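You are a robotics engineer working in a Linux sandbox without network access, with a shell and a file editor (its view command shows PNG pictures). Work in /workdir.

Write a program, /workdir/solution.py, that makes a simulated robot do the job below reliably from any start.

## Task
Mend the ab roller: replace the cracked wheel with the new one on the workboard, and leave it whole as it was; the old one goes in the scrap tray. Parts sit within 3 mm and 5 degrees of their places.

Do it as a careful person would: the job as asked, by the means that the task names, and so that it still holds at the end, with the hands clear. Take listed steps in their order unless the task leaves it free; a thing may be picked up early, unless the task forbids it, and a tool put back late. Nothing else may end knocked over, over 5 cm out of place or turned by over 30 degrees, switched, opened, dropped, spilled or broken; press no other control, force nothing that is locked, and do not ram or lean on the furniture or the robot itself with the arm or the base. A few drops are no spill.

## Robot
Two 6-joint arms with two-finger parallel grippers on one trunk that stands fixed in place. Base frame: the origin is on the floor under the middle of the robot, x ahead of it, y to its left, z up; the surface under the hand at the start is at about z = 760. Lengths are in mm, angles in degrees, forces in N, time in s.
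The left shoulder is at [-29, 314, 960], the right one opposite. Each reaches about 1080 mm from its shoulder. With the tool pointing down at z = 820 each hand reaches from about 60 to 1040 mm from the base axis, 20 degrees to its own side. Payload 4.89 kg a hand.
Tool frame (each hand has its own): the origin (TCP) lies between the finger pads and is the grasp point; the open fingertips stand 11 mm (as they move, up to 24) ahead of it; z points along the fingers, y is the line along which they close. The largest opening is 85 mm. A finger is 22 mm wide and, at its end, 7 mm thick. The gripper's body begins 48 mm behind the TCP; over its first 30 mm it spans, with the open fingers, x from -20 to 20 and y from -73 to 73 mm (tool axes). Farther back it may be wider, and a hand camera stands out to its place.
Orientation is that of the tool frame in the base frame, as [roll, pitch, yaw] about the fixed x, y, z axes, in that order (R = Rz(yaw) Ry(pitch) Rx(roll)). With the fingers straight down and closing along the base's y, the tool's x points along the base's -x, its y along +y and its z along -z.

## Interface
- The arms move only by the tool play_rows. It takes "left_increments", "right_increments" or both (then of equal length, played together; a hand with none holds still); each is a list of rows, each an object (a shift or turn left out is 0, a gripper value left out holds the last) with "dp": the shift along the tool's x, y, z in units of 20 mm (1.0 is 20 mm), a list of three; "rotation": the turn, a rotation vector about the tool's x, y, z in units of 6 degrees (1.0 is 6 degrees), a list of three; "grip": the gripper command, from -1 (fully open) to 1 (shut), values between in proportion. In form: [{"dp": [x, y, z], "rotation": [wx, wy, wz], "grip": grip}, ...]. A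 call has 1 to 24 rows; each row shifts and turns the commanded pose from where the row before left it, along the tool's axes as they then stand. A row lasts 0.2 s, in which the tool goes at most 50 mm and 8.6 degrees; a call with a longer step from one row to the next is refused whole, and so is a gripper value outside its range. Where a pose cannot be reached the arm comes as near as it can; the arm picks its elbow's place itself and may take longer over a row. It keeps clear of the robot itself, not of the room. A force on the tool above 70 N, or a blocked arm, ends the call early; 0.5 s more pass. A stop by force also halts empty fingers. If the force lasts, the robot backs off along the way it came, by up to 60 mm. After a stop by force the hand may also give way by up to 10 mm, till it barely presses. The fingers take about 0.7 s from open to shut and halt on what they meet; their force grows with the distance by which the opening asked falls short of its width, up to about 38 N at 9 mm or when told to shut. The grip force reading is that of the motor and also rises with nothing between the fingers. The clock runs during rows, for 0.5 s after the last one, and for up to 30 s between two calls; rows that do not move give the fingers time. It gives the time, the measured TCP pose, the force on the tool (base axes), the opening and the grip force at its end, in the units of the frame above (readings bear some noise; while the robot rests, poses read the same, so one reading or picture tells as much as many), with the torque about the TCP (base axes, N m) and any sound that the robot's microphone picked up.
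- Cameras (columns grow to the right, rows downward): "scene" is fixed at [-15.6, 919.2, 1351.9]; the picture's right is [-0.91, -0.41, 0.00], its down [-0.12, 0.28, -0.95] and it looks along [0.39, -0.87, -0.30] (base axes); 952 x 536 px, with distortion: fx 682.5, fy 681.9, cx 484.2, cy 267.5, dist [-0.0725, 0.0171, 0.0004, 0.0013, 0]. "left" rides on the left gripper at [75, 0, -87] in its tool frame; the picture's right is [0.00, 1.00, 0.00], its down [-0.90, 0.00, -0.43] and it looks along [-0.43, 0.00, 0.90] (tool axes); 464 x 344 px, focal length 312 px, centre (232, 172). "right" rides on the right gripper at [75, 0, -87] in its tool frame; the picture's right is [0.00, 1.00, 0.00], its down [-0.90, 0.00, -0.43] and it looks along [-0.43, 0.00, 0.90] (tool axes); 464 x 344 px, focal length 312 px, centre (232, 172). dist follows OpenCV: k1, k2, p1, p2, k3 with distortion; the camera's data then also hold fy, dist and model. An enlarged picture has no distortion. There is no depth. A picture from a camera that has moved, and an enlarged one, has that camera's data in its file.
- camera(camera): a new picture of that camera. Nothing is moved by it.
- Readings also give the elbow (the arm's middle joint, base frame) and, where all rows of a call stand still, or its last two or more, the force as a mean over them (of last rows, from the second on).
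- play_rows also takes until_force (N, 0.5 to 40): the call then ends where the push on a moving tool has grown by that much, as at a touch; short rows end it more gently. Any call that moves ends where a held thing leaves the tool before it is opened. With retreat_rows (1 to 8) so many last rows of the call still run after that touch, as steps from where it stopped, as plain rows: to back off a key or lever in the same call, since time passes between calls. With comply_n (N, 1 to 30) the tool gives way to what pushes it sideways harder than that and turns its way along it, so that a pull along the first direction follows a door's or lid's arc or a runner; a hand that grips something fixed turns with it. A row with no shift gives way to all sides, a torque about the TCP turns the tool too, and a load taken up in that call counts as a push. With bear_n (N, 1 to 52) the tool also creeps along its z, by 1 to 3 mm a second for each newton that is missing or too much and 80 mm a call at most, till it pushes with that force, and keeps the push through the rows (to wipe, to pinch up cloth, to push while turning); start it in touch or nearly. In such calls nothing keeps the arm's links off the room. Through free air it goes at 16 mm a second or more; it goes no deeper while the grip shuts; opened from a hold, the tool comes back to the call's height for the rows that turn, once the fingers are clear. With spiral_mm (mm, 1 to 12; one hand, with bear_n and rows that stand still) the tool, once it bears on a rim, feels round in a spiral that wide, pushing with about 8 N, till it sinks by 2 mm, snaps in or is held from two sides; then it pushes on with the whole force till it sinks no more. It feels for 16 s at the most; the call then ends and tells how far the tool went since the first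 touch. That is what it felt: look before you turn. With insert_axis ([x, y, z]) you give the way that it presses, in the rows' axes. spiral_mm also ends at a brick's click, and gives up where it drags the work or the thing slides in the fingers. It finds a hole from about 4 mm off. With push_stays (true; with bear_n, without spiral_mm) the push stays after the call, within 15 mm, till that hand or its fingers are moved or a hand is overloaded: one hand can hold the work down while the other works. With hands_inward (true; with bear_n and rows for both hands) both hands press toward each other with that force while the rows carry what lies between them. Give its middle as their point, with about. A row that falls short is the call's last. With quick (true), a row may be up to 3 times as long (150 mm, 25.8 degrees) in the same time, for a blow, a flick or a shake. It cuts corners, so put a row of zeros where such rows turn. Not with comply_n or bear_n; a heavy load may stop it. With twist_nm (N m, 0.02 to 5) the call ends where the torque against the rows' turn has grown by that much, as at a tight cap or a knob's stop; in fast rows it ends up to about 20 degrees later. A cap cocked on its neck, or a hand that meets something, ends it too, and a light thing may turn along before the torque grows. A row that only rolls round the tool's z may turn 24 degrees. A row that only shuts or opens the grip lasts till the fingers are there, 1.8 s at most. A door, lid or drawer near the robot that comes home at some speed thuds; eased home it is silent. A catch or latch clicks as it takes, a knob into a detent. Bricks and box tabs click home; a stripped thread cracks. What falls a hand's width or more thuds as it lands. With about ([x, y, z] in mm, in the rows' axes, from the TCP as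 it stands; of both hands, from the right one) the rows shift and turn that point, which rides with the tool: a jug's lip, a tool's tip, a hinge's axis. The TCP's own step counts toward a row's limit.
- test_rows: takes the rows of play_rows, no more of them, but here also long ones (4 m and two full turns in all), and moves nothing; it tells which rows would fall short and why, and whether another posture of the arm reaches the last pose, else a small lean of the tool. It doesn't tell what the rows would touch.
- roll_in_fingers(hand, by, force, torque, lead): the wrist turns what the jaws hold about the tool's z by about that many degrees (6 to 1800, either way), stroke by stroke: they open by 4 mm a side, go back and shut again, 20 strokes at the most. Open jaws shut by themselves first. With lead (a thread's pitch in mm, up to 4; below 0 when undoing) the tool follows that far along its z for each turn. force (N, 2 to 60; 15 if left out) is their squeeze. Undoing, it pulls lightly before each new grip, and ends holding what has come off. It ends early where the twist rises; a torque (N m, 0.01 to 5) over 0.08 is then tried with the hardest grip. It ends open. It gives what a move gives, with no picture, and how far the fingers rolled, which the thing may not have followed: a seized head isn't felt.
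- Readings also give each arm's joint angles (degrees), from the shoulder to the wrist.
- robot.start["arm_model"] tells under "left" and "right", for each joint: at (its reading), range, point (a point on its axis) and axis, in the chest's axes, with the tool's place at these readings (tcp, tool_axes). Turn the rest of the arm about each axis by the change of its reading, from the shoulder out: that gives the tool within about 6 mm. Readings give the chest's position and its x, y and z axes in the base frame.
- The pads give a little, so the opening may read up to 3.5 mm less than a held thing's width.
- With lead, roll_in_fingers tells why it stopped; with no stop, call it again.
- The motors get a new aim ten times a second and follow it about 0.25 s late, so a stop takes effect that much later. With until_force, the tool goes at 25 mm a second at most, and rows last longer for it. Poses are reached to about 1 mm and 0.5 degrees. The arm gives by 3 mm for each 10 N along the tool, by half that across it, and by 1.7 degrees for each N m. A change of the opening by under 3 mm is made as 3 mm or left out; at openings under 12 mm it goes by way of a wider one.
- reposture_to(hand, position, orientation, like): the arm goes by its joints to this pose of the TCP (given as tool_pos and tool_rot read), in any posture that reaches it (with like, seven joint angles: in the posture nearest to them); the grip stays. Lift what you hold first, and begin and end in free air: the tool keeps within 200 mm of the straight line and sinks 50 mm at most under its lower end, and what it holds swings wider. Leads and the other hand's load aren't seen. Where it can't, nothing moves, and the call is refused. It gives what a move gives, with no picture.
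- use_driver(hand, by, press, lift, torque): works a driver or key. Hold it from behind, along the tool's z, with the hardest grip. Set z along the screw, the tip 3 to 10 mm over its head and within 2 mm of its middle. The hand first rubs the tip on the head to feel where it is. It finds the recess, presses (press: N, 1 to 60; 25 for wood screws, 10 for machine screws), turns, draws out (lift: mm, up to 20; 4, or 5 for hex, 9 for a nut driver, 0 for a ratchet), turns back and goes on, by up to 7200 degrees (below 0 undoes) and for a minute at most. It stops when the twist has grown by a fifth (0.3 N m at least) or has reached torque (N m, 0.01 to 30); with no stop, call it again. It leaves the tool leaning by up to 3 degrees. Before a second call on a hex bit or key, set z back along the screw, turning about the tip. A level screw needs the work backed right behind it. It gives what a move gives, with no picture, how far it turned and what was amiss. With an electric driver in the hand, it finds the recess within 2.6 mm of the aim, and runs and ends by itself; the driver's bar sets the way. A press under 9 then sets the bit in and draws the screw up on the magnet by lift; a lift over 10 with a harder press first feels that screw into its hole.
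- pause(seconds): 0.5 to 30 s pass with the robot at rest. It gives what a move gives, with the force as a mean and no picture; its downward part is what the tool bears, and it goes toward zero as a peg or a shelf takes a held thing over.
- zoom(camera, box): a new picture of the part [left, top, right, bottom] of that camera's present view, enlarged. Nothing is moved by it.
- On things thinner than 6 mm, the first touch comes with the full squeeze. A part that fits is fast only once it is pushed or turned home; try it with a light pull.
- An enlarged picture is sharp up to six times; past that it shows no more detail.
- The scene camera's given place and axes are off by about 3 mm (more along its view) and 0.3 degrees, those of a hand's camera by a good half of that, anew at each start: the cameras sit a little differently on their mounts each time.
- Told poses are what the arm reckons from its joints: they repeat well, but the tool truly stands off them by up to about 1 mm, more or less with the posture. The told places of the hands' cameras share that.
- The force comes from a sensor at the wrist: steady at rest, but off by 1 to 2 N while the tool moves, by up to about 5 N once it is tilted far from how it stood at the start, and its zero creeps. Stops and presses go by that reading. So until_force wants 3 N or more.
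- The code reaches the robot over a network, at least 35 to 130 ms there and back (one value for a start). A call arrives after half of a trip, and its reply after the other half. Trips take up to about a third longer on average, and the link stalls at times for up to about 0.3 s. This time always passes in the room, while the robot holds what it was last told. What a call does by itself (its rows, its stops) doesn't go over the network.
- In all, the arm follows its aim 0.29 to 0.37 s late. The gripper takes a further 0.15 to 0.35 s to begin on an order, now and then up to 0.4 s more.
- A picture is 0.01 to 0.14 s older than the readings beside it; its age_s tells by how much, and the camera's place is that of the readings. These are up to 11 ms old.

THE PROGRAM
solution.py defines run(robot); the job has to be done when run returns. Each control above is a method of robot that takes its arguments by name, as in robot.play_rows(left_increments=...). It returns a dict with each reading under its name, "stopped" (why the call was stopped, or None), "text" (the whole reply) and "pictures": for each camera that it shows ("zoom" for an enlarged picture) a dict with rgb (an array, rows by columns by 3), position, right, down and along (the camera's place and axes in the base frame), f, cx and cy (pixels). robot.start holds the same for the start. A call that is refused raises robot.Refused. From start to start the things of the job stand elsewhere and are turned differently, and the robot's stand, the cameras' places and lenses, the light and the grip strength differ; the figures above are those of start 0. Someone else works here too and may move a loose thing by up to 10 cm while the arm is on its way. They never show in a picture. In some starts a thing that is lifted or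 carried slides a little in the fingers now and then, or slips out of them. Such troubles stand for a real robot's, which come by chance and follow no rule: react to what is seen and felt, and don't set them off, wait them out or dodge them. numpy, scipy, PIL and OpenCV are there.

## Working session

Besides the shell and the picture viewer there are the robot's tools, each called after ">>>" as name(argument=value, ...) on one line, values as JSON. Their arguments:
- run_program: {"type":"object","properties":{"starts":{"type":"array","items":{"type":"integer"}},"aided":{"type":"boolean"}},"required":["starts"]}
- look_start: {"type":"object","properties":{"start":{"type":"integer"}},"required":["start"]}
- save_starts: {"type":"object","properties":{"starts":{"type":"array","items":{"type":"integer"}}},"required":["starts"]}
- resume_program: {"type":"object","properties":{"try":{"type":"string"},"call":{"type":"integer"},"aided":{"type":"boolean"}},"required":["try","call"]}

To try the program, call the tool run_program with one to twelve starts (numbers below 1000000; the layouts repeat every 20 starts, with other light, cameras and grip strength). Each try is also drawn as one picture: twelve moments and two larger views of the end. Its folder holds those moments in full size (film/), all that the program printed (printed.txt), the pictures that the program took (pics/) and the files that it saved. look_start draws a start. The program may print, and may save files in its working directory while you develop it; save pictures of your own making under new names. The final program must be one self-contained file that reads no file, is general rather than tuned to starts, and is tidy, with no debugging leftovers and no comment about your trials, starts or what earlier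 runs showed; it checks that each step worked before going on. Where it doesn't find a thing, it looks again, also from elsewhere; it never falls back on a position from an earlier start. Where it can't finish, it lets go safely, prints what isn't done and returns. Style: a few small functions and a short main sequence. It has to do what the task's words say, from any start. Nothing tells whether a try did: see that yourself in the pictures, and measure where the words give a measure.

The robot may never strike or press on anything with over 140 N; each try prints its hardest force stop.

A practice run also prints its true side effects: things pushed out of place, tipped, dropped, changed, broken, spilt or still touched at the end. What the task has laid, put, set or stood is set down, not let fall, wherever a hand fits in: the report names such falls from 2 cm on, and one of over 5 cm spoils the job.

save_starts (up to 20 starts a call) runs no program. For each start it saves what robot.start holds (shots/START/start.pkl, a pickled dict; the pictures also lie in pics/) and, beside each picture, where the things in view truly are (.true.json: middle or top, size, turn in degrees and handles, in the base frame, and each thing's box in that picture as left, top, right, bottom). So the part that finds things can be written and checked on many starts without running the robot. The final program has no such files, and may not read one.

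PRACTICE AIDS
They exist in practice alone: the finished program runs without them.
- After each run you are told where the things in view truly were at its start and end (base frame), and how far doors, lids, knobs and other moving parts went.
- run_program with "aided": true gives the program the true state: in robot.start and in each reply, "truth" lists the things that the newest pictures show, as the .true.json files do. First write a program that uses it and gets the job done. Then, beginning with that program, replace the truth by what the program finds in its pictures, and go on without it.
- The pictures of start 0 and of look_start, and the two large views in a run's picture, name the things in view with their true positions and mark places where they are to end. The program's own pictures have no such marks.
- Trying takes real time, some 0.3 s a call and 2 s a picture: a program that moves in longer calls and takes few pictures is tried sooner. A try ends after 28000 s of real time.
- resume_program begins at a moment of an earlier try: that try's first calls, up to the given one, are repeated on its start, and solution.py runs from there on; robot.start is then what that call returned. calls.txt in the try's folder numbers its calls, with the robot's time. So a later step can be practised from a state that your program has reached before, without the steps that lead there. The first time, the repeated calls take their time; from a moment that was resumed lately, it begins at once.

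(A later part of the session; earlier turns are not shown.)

>>> run_program(starts=[110,111,112,113,114,115,116,117,118,119], aided=false)

```text
start 110: the program ran to its end; ended at 509 s after 239 calls; force stops 0; side effects: none; picture: runs/022_start110/film.png
truly, at the start (base frame, mm): wheel middle [675.0, -70.0, 814.0], turned -76.0 degrees; wheel middle [665.0, -255.0, 929.0], turned -90.0 degrees; roller grip middle [665.0, -255.0, 998.0], turned -90.0 degrees; cracked wheel middle [665.0, -255.0, 899.0], turned -90.0 degrees; scrap top [683.0, 122.0, 778.0], turned -90.0 degrees; roller axle middle [665.0, -255.0, 883.0], turned -90.0 degrees; grey latch tongue middle [823.0, -274.0, 904.0], turned to 0.0 degrees (shut 0.0, open 20.0); A-marked box front latch middle [833.0, -274.0, 911.0], turned to 165.0 degrees (shut 0.0, open 165.0)
truly, at the end (base frame, mm): wheel middle [665.0, -255.0, 899.0], turned -90.0 degrees; wheel middle [666.0, -256.0, 929.0], turned -90.0 degrees; roller grip middle [666.0, -255.0, 998.0], turned -90.0 degrees; cracked wheel middle [683.0, 121.0, 793.0], turned -90.0 degrees; scrap top [683.0, 122.0, 778.0], turned -90.0 degrees; A-marked box front latch middle [833.0, -274.0, 911.0], turned to 165.0 degrees (shut 0.0, open 165.0); grey latch tongue middle [823.0, -274.0, 904.0], turned to 0.0 degrees (shut 0.0, open 20.0); roller axle middle [666.0, -255.0, 883.0], turned -90.0 degrees
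truly, parts that move: grey latch tongue turns from 0 (shut) to 20 (open) degrees: 0 at the start, 0 to 0 on the way, 0 at the end; A-marked box front latch turns from 0 (shut) to 165 (open) degrees: 165 at the start, 165 to 165 on the way, 165 at the end; kitchen scale tare button slides from 0 (shut) to 2 (open) mm: -0 at the start, -0 to -0 on the way, -0 at the end
Setback with the good wheel: it binds on the axle
The ab roller is mended.

start 111: the program ran to its end; ended at 451 s after 220 calls; force stops 0; side effects: none; picture: runs/022_start111/film.png
truly, at the start (base frame, mm): wheel middle [575.0, -70.0, 814.0], turned -76.0 degrees; wheel middle [565.0, -255.0, 929.0], turned -90.0 degrees; roller grip middle [565.0, -255.0, 998.0], turned -90.0 degrees; cracked wheel middle [565.0, -255.0, 899.0], turned -90.0 degrees; scrap top [583.0, 122.0, 778.0], turned -90.0 degrees; roller axle middle [565.0, -255.0, 883.0], turned -90.0 degrees; grey latch tongue middle [723.0, -274.0, 904.0], turned to 0.0 degrees (shut 0.0, open 20.0); A-marked box front latch middle [733.0, -274.0, 911.0], turned to 165.0 degrees (shut 0.0, open 165.0); scrap tray middle [583.0, 122.0, 791.0], turned -90.0 degrees
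truly, at the end (base frame, mm): wheel middle [565.0, -256.0, 899.0], turned -90.0 degrees; wheel middle [566.0, -256.0, 929.0], turned -90.0 degrees; roller grip middle [565.0, -256.0, 998.0], turned -90.0 degrees; cracked wheel middle [581.0, 123.0, 793.0], turned -90.0 degrees; scrap top [583.0, 122.0, 778.0], turned -90.0 degrees; A-marked box front latch middle [733.0, -274.0, 911.0], turned to 165.0 degrees (shut 0.0, open 165.0); grey latch tongue middle [723.0, -274.0, 904.0], turned to 0.0 degrees (shut 0.0, open 20.0); roller axle middle [565.0, -256.0, 883.0], turned -90.0 degrees
truly, parts that move: grey latch tongue turns from 0 (shut) to 20 (open) degrees: 0 at the start, 0 to 0 on the way, 0 at the end; A-marked box front latch turns from 0 (shut) to 165 (open) degrees: 165 at the start, 165 to 165 on the way, 165 at the end; collar grip turns from 0 (shut) to 40 (open) degrees: -0 at the start, -0 to -0 on the way, -0 at the end; collar grip turns from 0 (shut) to 40 (open) degrees: -0 at the start, -0 to -0 on the way, -0 at the end; collar grip turns from 0 (shut) to 40 (open) degrees: -0 at the start, -0 to -0 on the way, -0 at the end; collar grip turns from 0 (shut) to 40 (open) degrees: -0 at the start, -0 to -0 on the way, -0 at the end; kitchen scale tare button slides from 0 (shut) to 2 (open) mm: -0 at the start, -0 to -0 on the way, -0 at the end
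The ab roller is mended.

start 112: the program ran to its end; ended at 459 s after 226 calls; force stops 0; side effects: none; picture: runs/022_start112/film.png
truly, at the start (base frame, mm): wheel middle [625.0, -20.0, 814.0], turned -76.0 degrees; wheel middle [615.0, -205.0, 929.0], turned -90.0 degrees; roller grip middle [615.0, -205.0, 998.0], turned -90.0 degrees; cracked wheel middle [615.0, -205.0, 899.0], turned -90.0 degrees; scrap top [633.0, 172.0, 778.0], turned -90.0 degrees; roller axle middle [615.0, -205.0, 883.0], turned -90.0 degrees
truly, at the end (base frame, mm): wheel middle [615.0, -205.0, 899.0], turned -90.0 degrees; wheel middle [615.0, -206.0, 929.0], turned -90.0 degrees; roller grip middle [615.0, -206.0, 998.0], turned -90.0 degrees; cracked wheel middle [633.0, 172.0, 793.0], turned -91.0 degrees; scrap top [633.0, 172.0, 778.0], turned -90.0 degrees; A-marked box front latch middle [783.0, -224.0, 911.0], turned to 165.0 degrees (shut 0.0, open 165.0); grey latch tongue middle [773.0, -224.0, 904.0], turned to 0.0 degrees (shut 0.0, open 20.0); roller axle middle [615.0, -206.0, 883.0], turned -91.0 degrees
truly, parts that move: A-marked box front latch turns from 0 (shut) to 165 (open) degrees: 165 at the start, 165 to 165 on the way, 165 at the end; grey latch tongue turns from 0 (shut) to 20 (open) degrees: 0 at the start, 0 to 0 on the way, 0 at the end; collar grip turns from 0 (shut) to 40 (open) degrees: -0 at the start, -0 to -0 on the way, -0 at the end; kitchen scale tare button slides from 0 (shut) to 2 (open) mm: -0 at the start, -0 to -0 on the way, -0 at the end
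The ab roller is mended.

start 113: the program ran to its end; ended at 493 s after 233 calls; force stops 0; side effects: none; picture: runs/022_start113/film.png
truly, at the start (base frame, mm): wheel middle [625.0, -120.0, 814.0], turned -76.0 degrees; wheel middle [615.0, -305.0, 929.0], turned -90.0 degrees; roller grip middle [615.0, -305.0, 998.0], turned -90.0 degrees; cracked wheel middle [615.0, -305.0, 899.0], turned -90.0 degrees; scrap top [633.0, 72.0, 778.0], turned -90.0 degrees; scrap tray middle [633.0, 72.0, 791.0], turned -90.0 degrees; roller axle middle [615.0, -305.0, 883.0], turned -90.0 degrees
truly, at the end (base frame, mm): wheel middle [615.0, -306.0, 899.0], turned -90.0 degrees; wheel middle [615.0, -305.0, 929.0], turned -89.0 degrees; roller grip middle [615.0, -306.0, 998.0], turned -90.0 degrees; cracked wheel middle [631.0, 70.0, 793.0], turned -90.0 degrees; scrap top [633.0, 72.0, 778.0], turned -90.0 degrees; A-marked box front latch middle [783.0, -323.0, 911.0], turned to 165.0 degrees (shut 0.0, open 165.0); grey latch tongue middle [773.0, -323.0, 904.0], turned to 0.0 degrees (shut 0.0, open 20.0); roller axle middle [615.0, -306.0, 883.0], turned -91.0 degrees
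truly, parts that move: A-marked box front latch turns from 0 (shut) to 165 (open) degrees: 165 at the start, 165 to 165 on the way, 165 at the end; grey latch tongue turns from 0 (shut) to 20 (open) degrees: 0 at the start, 0 to 0 on the way, 0 at the end; kitchen scale tare button slides from 0 (shut) to 2 (open) mm: -0 at the start, -0 to -0 on the way, -0 at the end
Setback with the good wheel: it is not where it was
The ab roller is mended.

start 114: the program ran to its end; ended at 454 s after 219 calls; force stops 0; side effects: none; picture: runs/022_start114/film.png
truly, at the start (base frame, mm): wheel middle [575.0, -20.0, 814.0], turned -76.0 degrees; wheel middle [565.0, -205.0, 929.0], turned -90.0 degrees; roller grip middle [565.0, -205.0, 998.0], turned -90.0 degrees; cracked wheel middle [565.0, -205.0, 899.0], turned -90.0 degrees; scrap top [583.0, 172.0, 778.0], turned -90.0 degrees; roller axle middle [565.0, -205.0, 883.0], turned -90.0 degrees; grey latch tongue middle [723.0, -224.0, 904.0], turned to 0.0 degrees (shut 0.0, open 20.0); A-marked box front latch middle [733.0, -224.0, 911.0], turned to 165.0 degrees (shut 0.0, open 165.0)
truly, at the end (base frame, mm): wheel middle [564.0, -205.0, 899.0], turned -90.0 degrees; wheel middle [564.0, -206.0, 929.0], turned -90.0 degrees; roller grip middle [564.0, -206.0, 998.0], turned -90.0 degrees; cracked wheel middle [584.0, 171.0, 793.0], turned -91.0 degrees; scrap top [583.0, 172.0, 778.0], turned -90.0 degrees; A-marked box front latch middle [733.0, -224.0, 911.0], turned to 165.0 degrees (shut 0.0, open 165.0); grey latch tongue middle [723.0, -224.0, 904.0], turned to 0.0 degrees (shut 0.0, open 20.0); roller axle middle [564.0, -206.0, 883.0], turned -91.0 degrees
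truly, parts that move: grey latch tongue turns from 0 (shut) to 20 (open) degrees: 0 at the start, 0 to 0 on the way, 0 at the end; A-marked box front latch turns from 0 (shut) to 165 (open) degrees: 165 at the start, 165 to 165 on the way, 165 at the end; grey latch tongue turns from 0 (shut) to 20 (open) degrees: 0 at the start, 0 to 0 on the way, 0 at the end; grey latch tongue turns from 0 (shut) to 20 (open) degrees: 0 at the start, 0 to 0 on the way, 0 at the end; kitchen scale tare button slides from 0 (shut) to 2 (open) mm: -0 at the start, -0 to -0 on the way, -0 at the end
The ab roller is mended.

start 115: the program ran to its end; ended at 213 s after 110 calls; force stops 0; side effects: none; picture: runs/022_start115/film.png
truly, at the start (base frame, mm): wheel middle [625.0, -20.0, 814.0], turned -76.0 degrees; wheel middle [615.0, -205.0, 929.0], turned -90.0 degrees; roller grip middle [615.0, -205.0, 998.0], turned -90.0 degrees; cracked wheel middle [615.0, -205.0, 899.0], turned -90.0 degrees; scrap top [633.0, 172.0, 778.0], turned -90.0 degrees; roller axle middle [615.0, -205.0, 883.0], turned -90.0 degrees; grey latch tongue middle [773.0, -224.0, 904.0], turned to 0.0 degrees (shut 0.0, open 20.0); A-marked box front latch middle [783.0, -224.0, 911.0], turned to 165.0 degrees (shut 0.0, open 165.0)
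truly, at the end (base frame, mm): wheel middle [625.0, -20.0, 814.0], turned -76.0 degrees; wheel middle [614.0, -205.0, 929.0], turned -90.0 degrees; roller grip middle [719.0, -279.0, 795.0], turned 85.0 degrees; cracked wheel middle [615.0, -206.0, 899.0], turned -90.0 degrees; scrap top [633.0, 172.0, 778.0], turned -90.0 degrees; A-marked box front latch middle [783.0, -224.0, 911.0], turned to 165.0 degrees (shut 0.0, open 165.0); grey latch tongue middle [773.0, -224.0, 904.0], turned to 0.0 degrees (shut 0.0, open 20.0); roller leaflet middle [920.0, 121.0, 893.0], turned -90.0 degrees; A-marked box middle [923.0, -224.0, 848.0], turned 0.0 degrees; roller axle middle [615.0, -205.0, 883.0], turned -90.0 degrees; workboard middle [645.0, -65.0, 798.0], turned -90.0 degrees; scrap tray middle [633.0, 172.0, 791.0], turned -90.0 degrees
truly, parts that move: grey latch tongue turns from 0 (shut) to 20 (open) degrees: 0 at the start, 0 to 0 on the way, 0 at the end; A-marked box front latch turns from 0 (shut) to 165 (open) degrees: 165 at the start, 165 to 165 on the way, 165 at the end
Setback with the grip: it slipped out of the fingers
Setback with the grip: it is not where it was
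Setback with the grip: it is not where it was
Setback with the grip: something is in the way
Setback with the grip: something is in the way
Setback with the grip: it is not where it was
Setback with the grip: the right hand fell short
Stopped: gave up on the grip. Not done: take the grip off, take the good wheel off, scrap the cracked wheel, fit the new wheel, refit the good wheel, refit the grip.

start 116: the program ran to its end; ended at 541 s after 252 calls; force stops 0; side effects: none; picture: runs/022_start116/film.png
truly, at the start (base frame, mm): wheel middle [625.0, -70.0, 814.0], turned -76.0 degrees; wheel middle [615.0, -255.0, 929.0], turned -90.0 degrees; roller grip middle [615.0, -255.0, 998.0], turned -90.0 degrees; cracked wheel middle [615.0, -255.0, 899.0], turned -90.0 degrees; scrap top [633.0, 122.0, 778.0], turned -90.0 degrees; scrap tray middle [633.0, 122.0, 791.0], turned -90.0 degrees; roller axle middle [615.0, -255.0, 883.0], turned -90.0 degrees
truly, at the end (base frame, mm): wheel middle [615.0, -255.0, 899.0], turned -90.0 degrees; wheel middle [616.0, -256.0, 929.0], turned -89.0 degrees; roller grip middle [615.0, -255.0, 998.0], turned -90.0 degrees; cracked wheel middle [633.0, 123.0, 793.0], turned -90.0 degrees; scrap top [633.0, 122.0, 778.0], turned -90.0 degrees; A-marked box front latch middle [783.0, -274.0, 911.0], turned to 165.0 degrees (shut 0.0, open 165.0); grey latch tongue middle [773.0, -274.0, 904.0], turned to 0.0 degrees (shut 0.0, open 20.0); roller axle middle [616.0, -255.0, 883.0], turned -90.0 degrees
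truly, parts that move: A-marked box front latch turns from 0 (shut) to 165 (open) degrees: 165 at the start, 165 to 165 on the way, 165 at the end; grey latch tongue turns from 0 (shut) to 20 (open) degrees: 0 at the start, 0 to 0 on the way, 0 at the end; collar grip turns from 0 (shut) to 40 (open) degrees: -0 at the start, -0 to -0 on the way, -0 at the end; collar grip turns from 0 (shut) to 40 (open) degrees: -0 at the start, -0 to -0 on the way, -0 at the end; collar grip turns from 0 (shut) to 40 (open) degrees: -0 at the start, -0 to -0 on the way, -0 at the end; collar grip turns from 0 (shut) to 40 (open) degrees: -0 at the start, -0 to -0 on the way, -0 at the end; kitchen scale tare button slides from 0 (shut) to 2 (open) mm: -0 at the start, -0 to -0 on the way, -0 at the end
Setback with the good wheel: it is not where it was
Setback with the grip: it slipped out of the fingers
The ab roller is mended.

start 117: the program ran to its end; ended at 492 s after 249 calls; force stops 0; side effects: none; picture: runs/022_start117/film.png
truly, at the start (base frame, mm): wheel middle [475.0, 30.0, 814.0], turned -76.0 degrees; wheel middle [465.0, -155.0, 929.0], turned -90.0 degrees; roller grip middle [465.0, -155.0, 998.0], turned -90.0 degrees; cracked wheel middle [465.0, -155.0, 899.0], turned -90.0 degrees; scrap top [483.0, 222.0, 778.0], turned -90.0 degrees; A-marked box front latch middle [633.0, -173.0, 911.0], turned to 165.0 degrees (shut 0.0, open 165.0); grey latch tongue middle [623.0, -173.0, 904.0], turned to 0.0 degrees (shut 0.0, open 20.0); roller axle middle [465.0, -155.0, 883.0], turned -90.0 degrees; scrap tray middle [483.0, 222.0, 791.0], turned -90.0 degrees; workboard middle [495.0, -15.0, 798.0], turned -90.0 degrees
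truly, at the end (base frame, mm): wheel middle [465.0, -154.0, 899.0], turned -90.0 degrees; wheel middle [465.0, -155.0, 929.0], turned -90.0 degrees; roller grip middle [465.0, -155.0, 998.0], turned -89.0 degrees; cracked wheel middle [482.0, 221.0, 793.0], turned -90.0 degrees; scrap top [483.0, 222.0, 778.0], turned -90.0 degrees; A-marked box front latch middle [633.0, -173.0, 911.0], turned to 165.0 degrees (shut 0.0, open 165.0); grey latch tongue middle [623.0, -173.0, 904.0], turned to 0.0 degrees (shut 0.0, open 20.0); roller axle middle [465.0, -155.0, 883.0], turned -90.0 degrees; red gym shorts middle [502.0, 466.0, 790.0], its own corners (two of the hem, then the upper outer ends) [[458.0, 354.0, 785.0], [431.0, 468.0, 761.0], [578.0, 502.0, 762.0], [478.0, 332.0, 767.0]], the middle of its top edge [625.0, 432.0, 776.0], 19% lying open
truly, parts that move: A-marked box front latch turns from 0 (shut) to 165 (open) degrees: 165 at the start, 165 to 165 on the way, 165 at the end; grey latch tongue turns from 0 (shut) to 20 (open) degrees: 0 at the start, 0 to 0 on the way, 0 at the end; collar grip turns from 0 (shut) to 40 (open) degrees: -0 at the start, -0 to -0 on the way, -0 at the end; collar grip turns from 0 (shut) to 40 (open) degrees: -0 at the start, -0 to -0 on the way, -0 at the end; collar grip turns from 0 (shut) to 40 (open) degrees: -0 at the start, -0 to -0 on the way, -0 at the end; collar grip turns from 0 (shut) to 40 (open) degrees: -0 at the start, -0 to -0 on the way, -0 at the end
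Setback with the cracked wheel: it slipped out of the fingers
The ab roller is mended.

start 118: the program ran to its end; ended at 565 s after 281 calls; force stops 0; side effects: none; picture: runs/022_start118/film.png
truly, at the start (base frame, mm): wheel middle [475.0, 30.0, 814.0], turned -76.0 degrees; wheel middle [465.0, -155.0, 929.0], turned -90.0 degrees; roller grip middle [465.0, -155.0, 998.0], turned -90.0 degrees; cracked wheel middle [465.0, -155.0, 899.0], turned -90.0 degrees; scrap top [483.0, 222.0, 778.0], turned -90.0 degrees; A-marked box front latch middle [633.0, -174.0, 911.0], turned to 165.0 degrees (shut 0.0, open 165.0); grey latch tongue middle [623.0, -174.0, 904.0], turned to 0.0 degrees (shut 0.0, open 20.0); roller axle middle [465.0, -155.0, 883.0], turned -90.0 degrees; roller leaflet middle [763.0, 177.0, 893.0], turned -87.0 degrees; scrap tray middle [483.0, 222.0, 791.0], turned -90.0 degrees; A-marked box middle [773.0, -174.0, 848.0], turned 0.0 degrees; workboard middle [495.0, -15.0, 798.0], turned -90.0 degrees
truly, at the end (base frame, mm): wheel middle [464.0, -156.0, 899.0], turned -90.0 degrees; wheel middle [465.0, -155.0, 929.0], turned -86.0 degrees; roller grip middle [464.0, -156.0, 998.0], turned -90.0 degrees; cracked wheel middle [481.0, 222.0, 793.0], turned -90.0 degrees; scrap top [483.0, 222.0, 778.0], turned -90.0 degrees; A-marked box front latch middle [633.0, -174.0, 911.0], turned to 165.0 degrees (shut 0.0, open 165.0); grey latch tongue middle [623.0, -174.0, 904.0], turned to 0.0 degrees (shut 0.0, open 20.0); roller axle middle [464.0, -156.0, 883.0], turned -90.0 degrees; red gym shorts middle [502.0, 466.0, 790.0], its own corners (two of the hem, then the upper outer ends) [[458.0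, 353.0, 785.0], [431.0, 468.0, 761.0], [578.0, 502.0, 762.0], [478.0, 332.0, 767.0]], the middle of its top edge [625.0, 431.0, 776.0], 19% lying open
truly, parts that move: A-marked box front latch turns from 0 (shut) to 165 (open) degrees: 165 at the start, 165 to 165 on the way, 165 at the end; grey latch tongue turns from 0 (shut) to 20 (open) degrees: 0 at the start, 0 to 0 on the way, 0 at the end; kitchen scale tare button slides from 0 (shut) to 2 (open) mm: -0 at the start, -0 to -0 on the way, -0 at the end
Setback with the grip: it slipped out of the fingers
Setback with the new wheel: it slipped out of the fingers
Setback with the grip: it slipped out of the fingers
The ab roller is mended.

start 119: the program ran to its end; ended at 441 s after 220 calls; force stops 0; side effects: none; picture: runs/022_start119/film.png
truly, at the start (base frame, mm): wheel middle [575.0, -70.0, 814.0], turned -76.0 degrees; wheel middle [565.0, -255.0, 929.0], turned -90.0 degrees; roller grip middle [565.0, -255.0, 998.0], turned -90.0 degrees; cracked wheel middle [565.0, -255.0, 899.0], turned -90.0 degrees; scrap top [583.0, 122.0, 778.0], turned -90.0 degrees; roller axle middle [565.0, -255.0, 883.0], turned -90.0 degrees; grey latch tongue middle [723.0, -273.0, 904.0], turned to 0.0 degrees (shut 0.0, open 20.0); A-marked box front latch middle [733.0, -273.0, 911.0], turned to 165.0 degrees (shut 0.0, open 165.0)
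truly, at the end (base frame, mm): wheel middle [564.0, -256.0, 899.0], turned -90.0 degrees; wheel middle [565.0, -256.0, 929.0], turned -90.0 degrees; roller grip middle [564.0, -255.0, 998.0], turned -90.0 degrees; cracked wheel middle [581.0, 122.0, 793.0], turned -90.0 degrees; scrap top [583.0, 122.0, 778.0], turned -90.0 degrees; A-marked box front latch middle [733.0, -273.0, 911.0], turned to 165.0 degrees (shut 0.0, open 165.0); grey latch tongue middle [723.0, -273.0, 904.0], turned to 0.0 degrees (shut 0.0, open 20.0); roller axle middle [564.0, -255.0, 883.0], turned -88.0 degrees
truly, parts that move: grey latch tongue turns from 0 (shut) to 20 (open) degrees: 0 at the start, 0 to 0 on the way, 0 at the end; A-marked box front latch turns from 0 (shut) to 165 (open) degrees: 165 at the start, 165 to 165 on the way, 165 at the end; kitchen scale tare button slides from 0 (shut) to 2 (open) mm: -0 at the start, -0 to -0 on the way, -0 at the end
The ab roller is mended.
```

View /workdir/runs/022_start115/film.png

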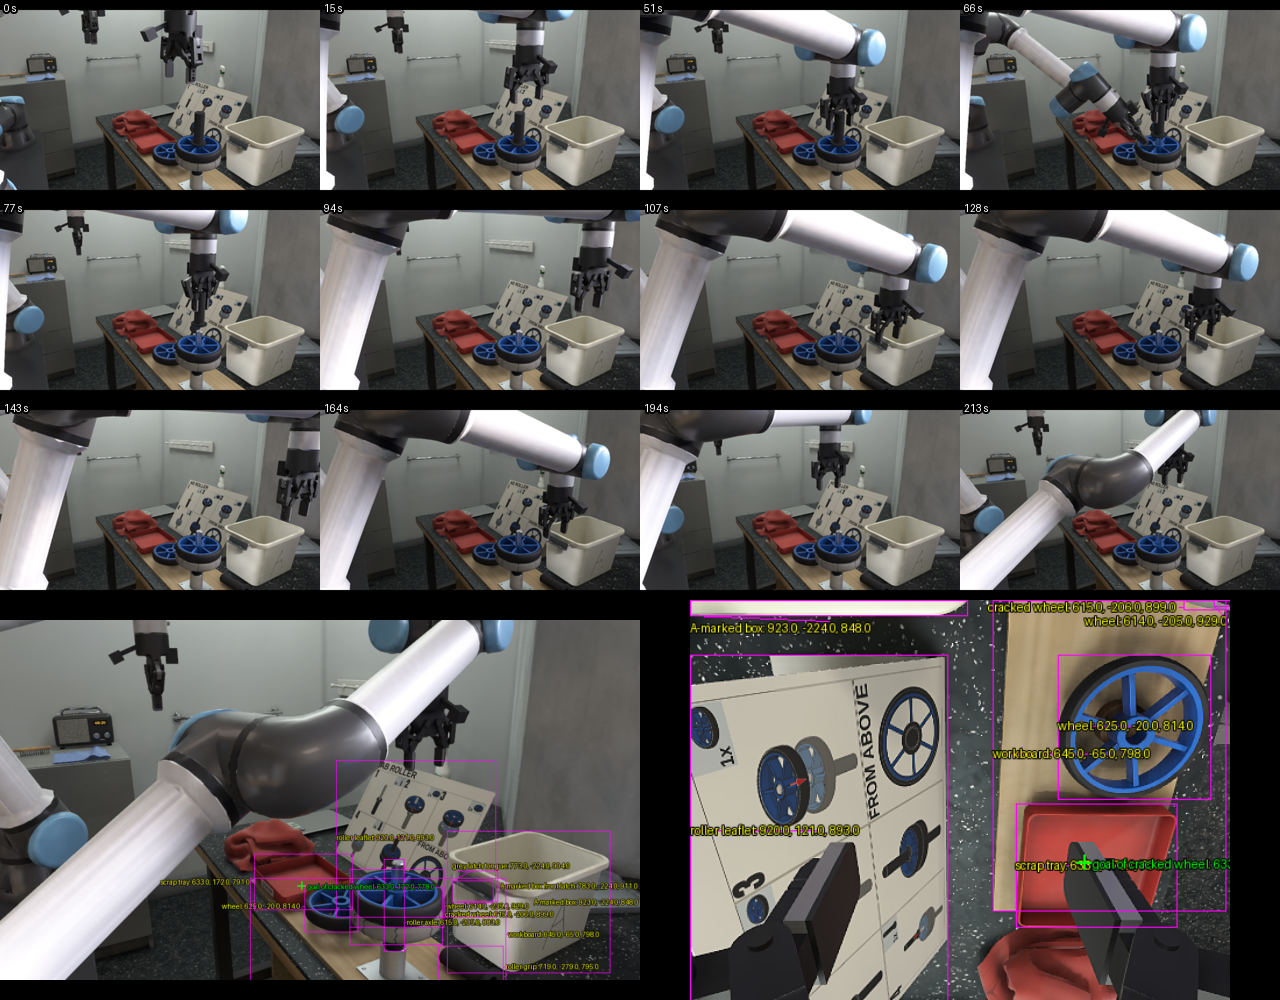

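```bash
cd /workdir; cp main.py main_v5.py; cat runs/022_start115/calls.txt | cut -c1-170 | head -120; ls runs/022_start115/pics | head -100; cat picof.py mont.py
```

```text
1 2.3 s play_rows
2 3.2 s play_rows
3 6.3 s play_rows
4 6.4 s camera
5 9.5 s camera
6 14.8 s play_rows
7 14.8 s camera
8 35.6 s play_rows
9 35.6 s camera
10 37.8 s play_rows
11 43.1 s play_rows
12 43.2 s camera
13 44.6 s play_rows
14 45.9 s play_rows
15 46.7 s play_rows
16 46.8 s camera
17 51.1 s play_rows
18 52.6 s play_rows
19 54.7 s play_rows
20 58.8 s play_rows
21 60.4 s play_rows
22 62.6 s play_rows
23 65.8 s play_rows
24 67.1 s play_rows
25 68.4 s play_rows
26 72.3 s play_rows
27 72.4 s camera
28 73.8 s play_rows
29 75.1 s play_rows
30 76.2 s play_rows
31 77.5 s play_rows
32 78.6 s play_rows
33 79.9 s play_rows
34 79.9 s camera
35 82.9 s play_rows
36 83.0 s camera
37 88.8 s play_rows
38 90.1 s play_rows
39 91.8 s play_rows
40 94.1 s play_rows
41 95.0 s play_rows
42 95.9 s play_rows
43 95.9 s camera
44 98.4 s play_rows
45 98.4 s camera
46 101.1 s play_rows
47 106.5 s play_rows
48 109.7 s play_rows
49 110.9 s play_rows
50 111.8 s play_rows
51 111.9 s camera
52 112.8 s play_rows
53 115.3 s play_rows
54 116.2 s play_rows
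55 117.1 s play_rows
56 117.1 s camera
57 119.3 s play_rows
58 119.4 s camera
59 122.1 s play_rows
60 127.6 s play_rows
61 132.7 s play_rows
62 134.0 s play_rows
63 134.9 s play_rows
64 134.9 s camera
65 135.9 s play_rows
66 138.9 s play_rows
67 139.8 s play_rows
68 140.7 s play_rows
69 140.8 s camera
70 143.1 s play_rows
71 143.2 s camera
72 146.2 s play_rows
73 146.2 s camera
74 148.9 s play_rows
75 148.9 s camera
76 152.1 s play_rows
77 152.1 s camera
78 155.4 s play_rows
79 155.4 s camera
80 158.7 s play_rows
81 164.2 s play_rows
82 166.9 s play_rows
83 167.8 s play_rows
84 170.1 s play_rows
85 170.9 s play_rows
86 171.8 s play_rows
87 171.9 s camera
88 174.1 s play_rows
89 174.1 s camera
90 177.5 s play_rows
91 183.9 s play_rows
92 186.4 s play_rows
93 187.3 s play_rows
94 189.6 s play_rows
95 190.5 s play_rows
96 191.4 s play_rows
97 191.4 s camera
98 193.8 s play_rows
99 199.3 s play_rows
100 202.0 s play_rows
101 203.3 s play_rows
102 204.2 s play_rows
103 204.2 s camera
104 205.2 s play_rows
105 207.7 s play_rows
106 208.5 s play_rows
107 209.4 s play_rows
108 209.5 s camera
109 211.8 s play_rows
110 212.7 s play_rows
000_left.json
000_left.png
000_right.json
000_right.png
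000_scene.json
000_scene.png
005_right.json
005_right.png
006_right.json
006_right.png
009_right.json
009_right.png
012_right.json
012_right.png
016_right.json
016_right.png
020_right.json
020_right.png
035_right.json
035_right.png
043_right.json
043_right.png
046_right.json
046_right.png
055_right.json
055_right.png
057_right.json
057_right.png
065_right.json
065_right.png
071_right.json
071_right.png
074_right.json
074_right.png
082_right.json
082_right.png
087_right.json
087_right.png
090_right.json
090_right.png
092_right.json
092_right.png
094_right.json
094_right.png
097_right.json
097_right.png
099_right.json
099_right.png
108_right.json
108_right.png
111_right.json
111_right.png
120_right.json
120_right.png
128_right.json
128_right.png
133_right.json
133_right.png
import sys,glob,re
def pics_of(run):
    calls=[int(l.split()[0]) for l in open('runs/%s/calls.txt'%run) if 'camera' in l]
    pics=sorted(f for f in glob.glob('runs/%s/pics/*.png'%run) if '/000_' not in f)
    return dict(zip(calls,pics))
if __name__=='__main__':
    d=pics_of(sys.argv[1]); print(' '.join(d[int(c)] for c in sys.argv[2:]))
import sys,cv2,numpy as np
out=sys.argv[1]; cols=int(sys.argv[2]); H=int(sys.argv[3]); fs=sys.argv[4:]
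ims=[]
for f in fs:
    im=cv2.imread(f); s=H/im.shape[0]
    im=cv2.resize(im,None,fx=s,fy=s,interpolation=cv2.INTER_CUBIC if s>1 else cv2.INTER_AREA)[:H]
    cv2.putText(im,'/'.join(f.split('/')[-3::2])[:-4],(4,14),0,0.45,(0,255,255),1)
    ims.append(im)
W=max(i.shape[1] for i in ims)
ims=[cv2.copyMakeBorder(i,0,H-i.shape[0],0,W-i.shape[1],0) for i in ims]
while len(ims)%cols: ims.append(np.zeros_like(ims[0]))
cv2.imwrite(out,np.vstack([np.hstack(ims[i:i+cols]) for i in range(0,len(ims),cols)]))
```

```bash
cd /workdir; python3 mont.py pics/m.png 3 344 $(python3 picof.py 022_start115 34 36 43 45 51 56 58 87 89)
```

```text
(no output)
```

View /workdir/pics/m.png

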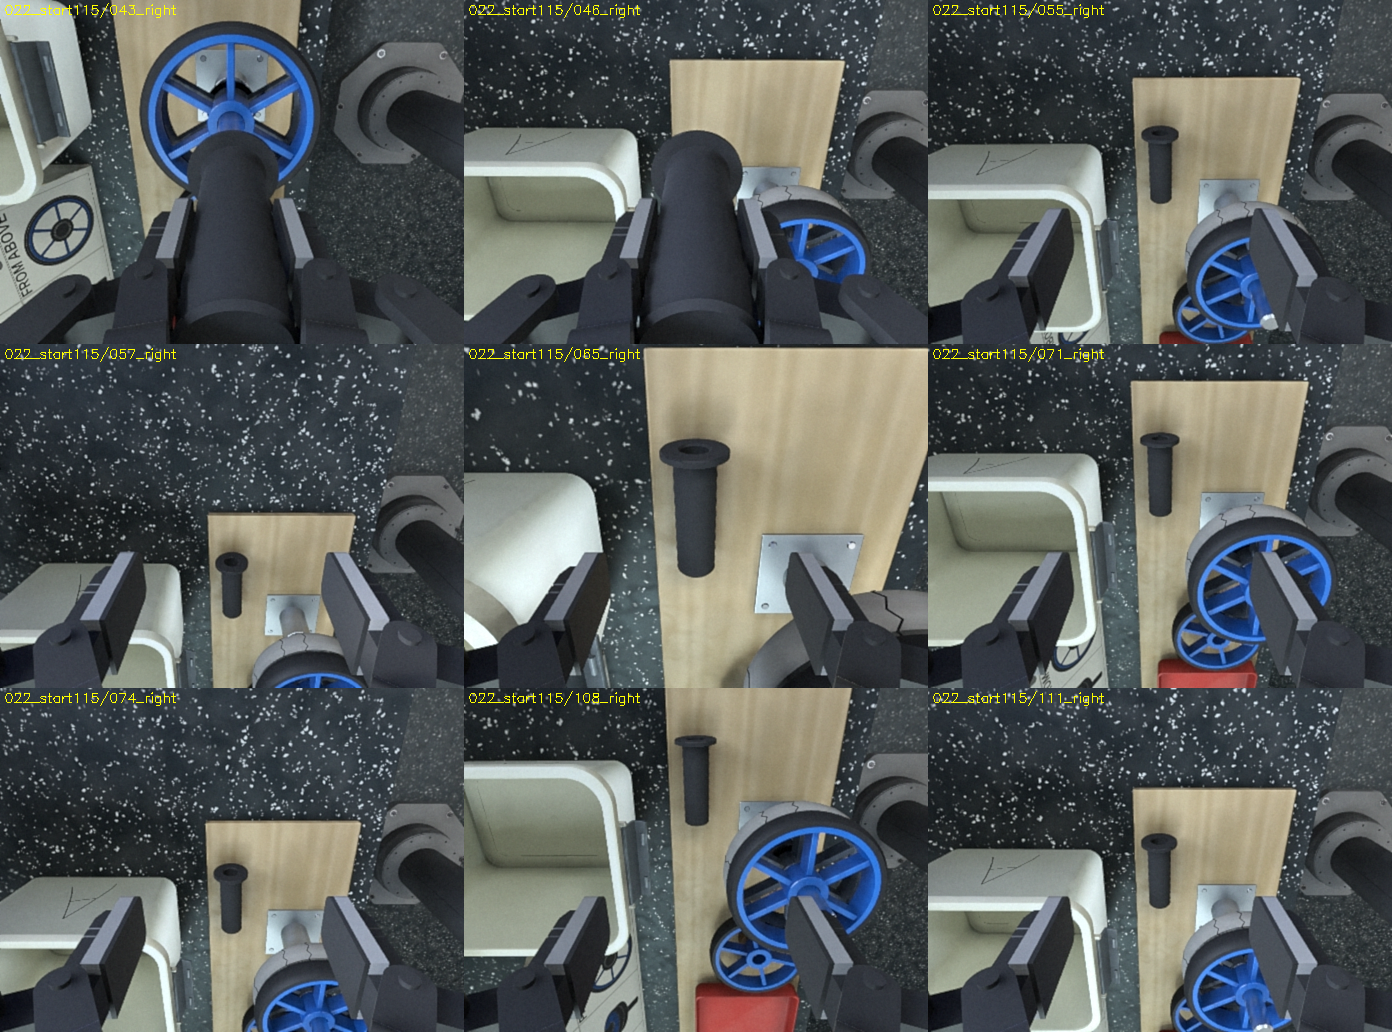

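```bash
cd /workdir; cat dev_tail.py dev_drop.py vis0.py; cat shots/3/pics/000_scene.true.json | head -c 2500; ls shots/3 shots/3/pics; nproc
```

```text
# ================= development wrapper =================
import builtins, time
_run = run
LOG = open('log.txt', 'w')
def log(*a):
    builtins.print(*a, file=LOG); LOG.flush()
np.set_printoptions(precision=1, suppress=True, linewidth=200)
def tilt_of(pose): return np.degrees(np.arccos(min(pose[2, 2], 1)))
def P(pose): return 'None' if pose is None else '%s y%.1f t%.1f' % (place_of(pose), yaw_of(pose), tilt_of(pose))
TRUTH = []; NPIC = [0]; CALLS = [0]
class Spy:
    def __init__(s, r): s.r, s.start, s.Refused = r, r.start, r.Refused
    def play_rows(s, **k):
        r = s.r.play_rows(**k); CALLS[0] += 1
        side = 'left' if 'left_increments' in k else 'right'; rows = k[side + '_increments']
        o = {a: b for a, b in k.items() if 'incr' not in a}
        log('  #%d %s n%d %s %s -> t%.0f %s %s F%s w%s %s' % (CALLS[0], side[0], len(rows), rows[0].get('grip', ''), o or '', r['t'], r[side + '_tool_pos'], r[side + '_tool_rot'], r[side + '_ft_force'], r[side + '_gripper_width'], (r['stopped'] or '')[:110]))
        if 'spiral_mm' in k: builtins.print('   spiral', r[side + '_tool_pos'][2], (r['stopped'] or '')[:100])
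        if 'heard' in r['text']: log('     ', [l for l in r['text'].split('\n') if 'heard' in l])
        return r
    def camera(s, **k):
        r = s.r.camera(**k); CALLS[0] += 1; NPIC[0] += 1
        TRUTH[:] = r.get('truth', []); log('  #%d picture' % CALLS[0])
        return r
def near_truth(shape, pose):
    names = {id(WHEEL): 'wheel', id(LEANING_WHEEL): 'wheel', id(GRIP): 'grip', id(HELD_GRIP): 'grip', id(AXLE_TIP): 'axle'}
    c = [t for t in TRUTH if names.get(id(shape), 'grip') in t['name']]
    if not c or pose is None: return ''
    t = min(c, key=lambda t: norm(np.array(t.get('centre', t.get('top'))) - place_of(pose)))
    return 'err %s truth y%s t%s' % (place_of(pose) - t.get('centre', t.get('top')), t.get('yaw'), t.get('tilt'))
_refine, _search, DEPTH = View.refine, View.search, [0]
def refine(s, shape, *a, **k):
    p = _refine(s, shape, *a, **k)
    if not DEPTH[0]: log('    refine', P(p), '' if p is None else 's%.2f' % s.match(shape.edges, p[None], .5)[0], near_truth(shape, p))
    return p
def search(s, shape, colour, *a, **k):
    DEPTH[0] += 1; t = time.time(); p = _search(s, shape, colour, *a, **k); DEPTH[0] -= 1
    log('    search', colour, P(p), '' if p is None else 's%.2f' % s.match(shape.edges, p[None], .5)[0], near_truth(shape, p), '%.1fs' % (time.time() - t))
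    return p
View.refine, View.search = refine, search
_rs = View.red_square
def rs(s, *a):
    p = _rs(s, *a); c = [t for t in TRUTH if 'scrap' in t['name']]
    log('    tray', P(p), (place_of(p) - c[0].get('centre', c[0].get('top'))) if c and p is not None else ''); return p
View.red_square = rs
def wrap(name):
    f = getattr(Mender, name)
    def g(s, *a, **k):
        log(name, *[x.name for x in a if isinstance(x, Part)]); return f(s, *a, **k)
    setattr(Mender, name, g)
for n in ('take', 'put', 'let_go', 'pull_off', 'press_home', 'on_seat', 'lower'): wrap(n)
_over = Hand.overladen
def over(s):
    r = _over(s); log('    load %.1f' % (-s.read('ft_force')[2] - s.tare)); return r
Hand.overladen = over
def print(*a):
    log('PRINT', *a); builtins.print(' '.join(map(str, a))[:170], '#%d' % CALLS[0])
def run(robot):
    _run(Spy(robot))

# ---- injected drops ----
_play = Spy.play_rows
PLAN = {}
_put = Mender.put
def put(s, part, target):
    PLAN['n'] = PLAN.get('n', -1) + 1; PLAN['part'] = part; PLAN['hand'] = s.right
    return _put(s, part, target)
Mender.put = put
def play_rows(s, **k):
    if 'rng' not in PLAN:
        PLAN['rng'] = g = np.random.default_rng(int(s.start['pictures']['scene']['rgb'].astype(np.int64).sum()) + SALT)
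        PLAN['at'] = set(DROPS(g))
    rows, g = k.get('right_increments', []), PLAN['rng']
    if PLAN.get('n') in PLAN['at'] and PLAN['hand'].part and len(k) == 1 and len(rows) > 5 and norm(rows[0].get('dp', [0, 0])[:2]) > 0.5:
        PLAN['at'].discard(PLAN['n'])
        j = int(g.integers(3, len(rows) - 1)); tilt = g.uniform(0, 1)
        builtins.print('DROP %s row %d/%d tilt %.2f' % (PLAN['part'].name, j, len(rows), tilt))
        rows = [dict(r) for r in rows[:j + 2]]
        rows[-3]['grip'] = 1 - 2 * PLAN['part'].shape.opening / 85
        for r in rows[-3:]: r['rotation'] = [0, -1.4 * tilt, 0]
        _play(s, right_increments=rows)
        r = dict(_play(s, right_increments=[{'rotation': [0, 1.4 * tilt, 0]}] * 3 + [{'grip': 1}])); r['stopped'] = 'injected'
        t = s.r.camera(camera='scene').get('truth', []); CALLS[0] += 1
        builtins.print('   ', [(x['name'][:8], [int(c) for c in x['centre']], x.get('tilt')) for x in t if 'wheel' in x['name'] and (x.get('tilt') or 1)])
        return r
    return _play(s, **k)
Spy.play_rows = play_rows
import json,cv2,numpy as np
def load(path):
    d=json.load(open(path[:-4]+'.json')); d={k:(np.array(v) if isinstance(v,list) else v) for k,v in d.items()}
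    d['rgb']=cv2.imread(path)[:,:,::-1].copy(); return d
def project(p,X):
    q=(np.asarray(X,float)-p['position'])@np.array([p['right'],p['down'],p['along']]).T
    return q[...,:2]/q[...,2:]*p['f']+[p['cx']-.5,p['cy']-.5]
def rect(p,c,half,res):
    g=np.arange(-half,half+1e-6,res); x,y=np.meshgrid(g,g,indexing='ij')
    uv=project(p,np.stack([x+c[0],y+c[1],0*x+c[2]],-1)).astype(np.float32)
    return cv2.remap(p['rgb'],uv[...,0],uv[...,1],cv2.INTER_CUBIC)
{"time_s": 0.0, "things": [{"name": "wheel", "centre": [475.0, -20.0, 814.0], "size": [148.0, 151.0, 30.0], "yaw": -76.0, "tilt": 0, "foot_top_z": [799.0, 829.0], "box": [442, 310, 522, 364]}, {"name": "wheel", "centre": [465.0, -205.0, 929.0], "size": [148.0, 151.0, 30.0], "yaw": -90.0, "tilt": 0, "foot_top_z": [914.0, 944.0], "box": [490, 226, 564, 266]}, {"name": "roller grip", "centre": [465.0, -205.0, 998.0], "size": [49.0, 49.0, 106.0], "yaw": -90.0, "tilt": 0, "foot_top_z": [945.0, 1051.0], "box": [515, 186, 540, 243]}, {"name": "cracked wheel", "centre": [465.0, -205.0, 899.0], "size": [148.0, 151.0, 30.0], "yaw": -90.0, "tilt": 0, "foot_top_z": [884.0, 914.0], "box": [490, 252, 563, 280]}, {"name": "scrap", "top": [483.0, 172.0, 778.0], "size": [174.0, 174.0], "yaw": -90.0}, {"name": "A-marked box front latch", "centre": [633.0, -223.0, 911.0], "handles": [[634.0, -223.0, 901.0]], "moves": "turns", "axis": [0.0, -1.0, 0.0], "pivot": [635.0, -223.0, 922.0], "now": 165.0, "shut_open": [0.0, 165.0], "box": [449, 223, 470, 246]}, {"name": "grey latch tongue", "centre": [623.0, -223.0, 904.0], "moves": "turns", "axis": [0.0, -1.0, 0.0], "pivot": [629.0, -223.0, 902.0], "now": 0.0, "shut_open": [0.0, 20.0], "box": [452, 232, 475, 246]}, {"name": "scrap tray", "centre": [483.0, 172.0, 791.0], "size": [180.0, 180.0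, 34.0], "yaw": -90.0, "tilt": 0, "foot_top_z": [774.0, 808.0], "box": [346, 353, 497, 468]}, {"name": "roller axle", "centre": [465.0, -205.0, 883.0], "size": [50.0, 50.0, 211.0], "yaw": -90.0, "tilt": 0, "foot_top_z": [778.0, 989.0], "box": [518, 279, 533, 289]}]}shots/3:
pics
start.pkl

shots/3/pics:
000_left.json
000_left.png
000_left.true.json
000_right.json
000_right.png
000_right.true.json
000_scene.json
000_scene.png
000_scene.true.json
2
```

```bash
cd /workdir; fs=""; for s in 100 101 102 103 104 106 107 108 109; do fs="$fs $(ls runs/021_start$s/pics/*right.png | sed -n 11p)"; done; for s in 110 111 112 113 114 116 117 118 119; do fs="$fs $(ls runs/022_start$s/pics/*right.png | sed -n 11p)"; done; python3 mont.py pics/m.png 5 230 $fs
```

```text
(no output)
```

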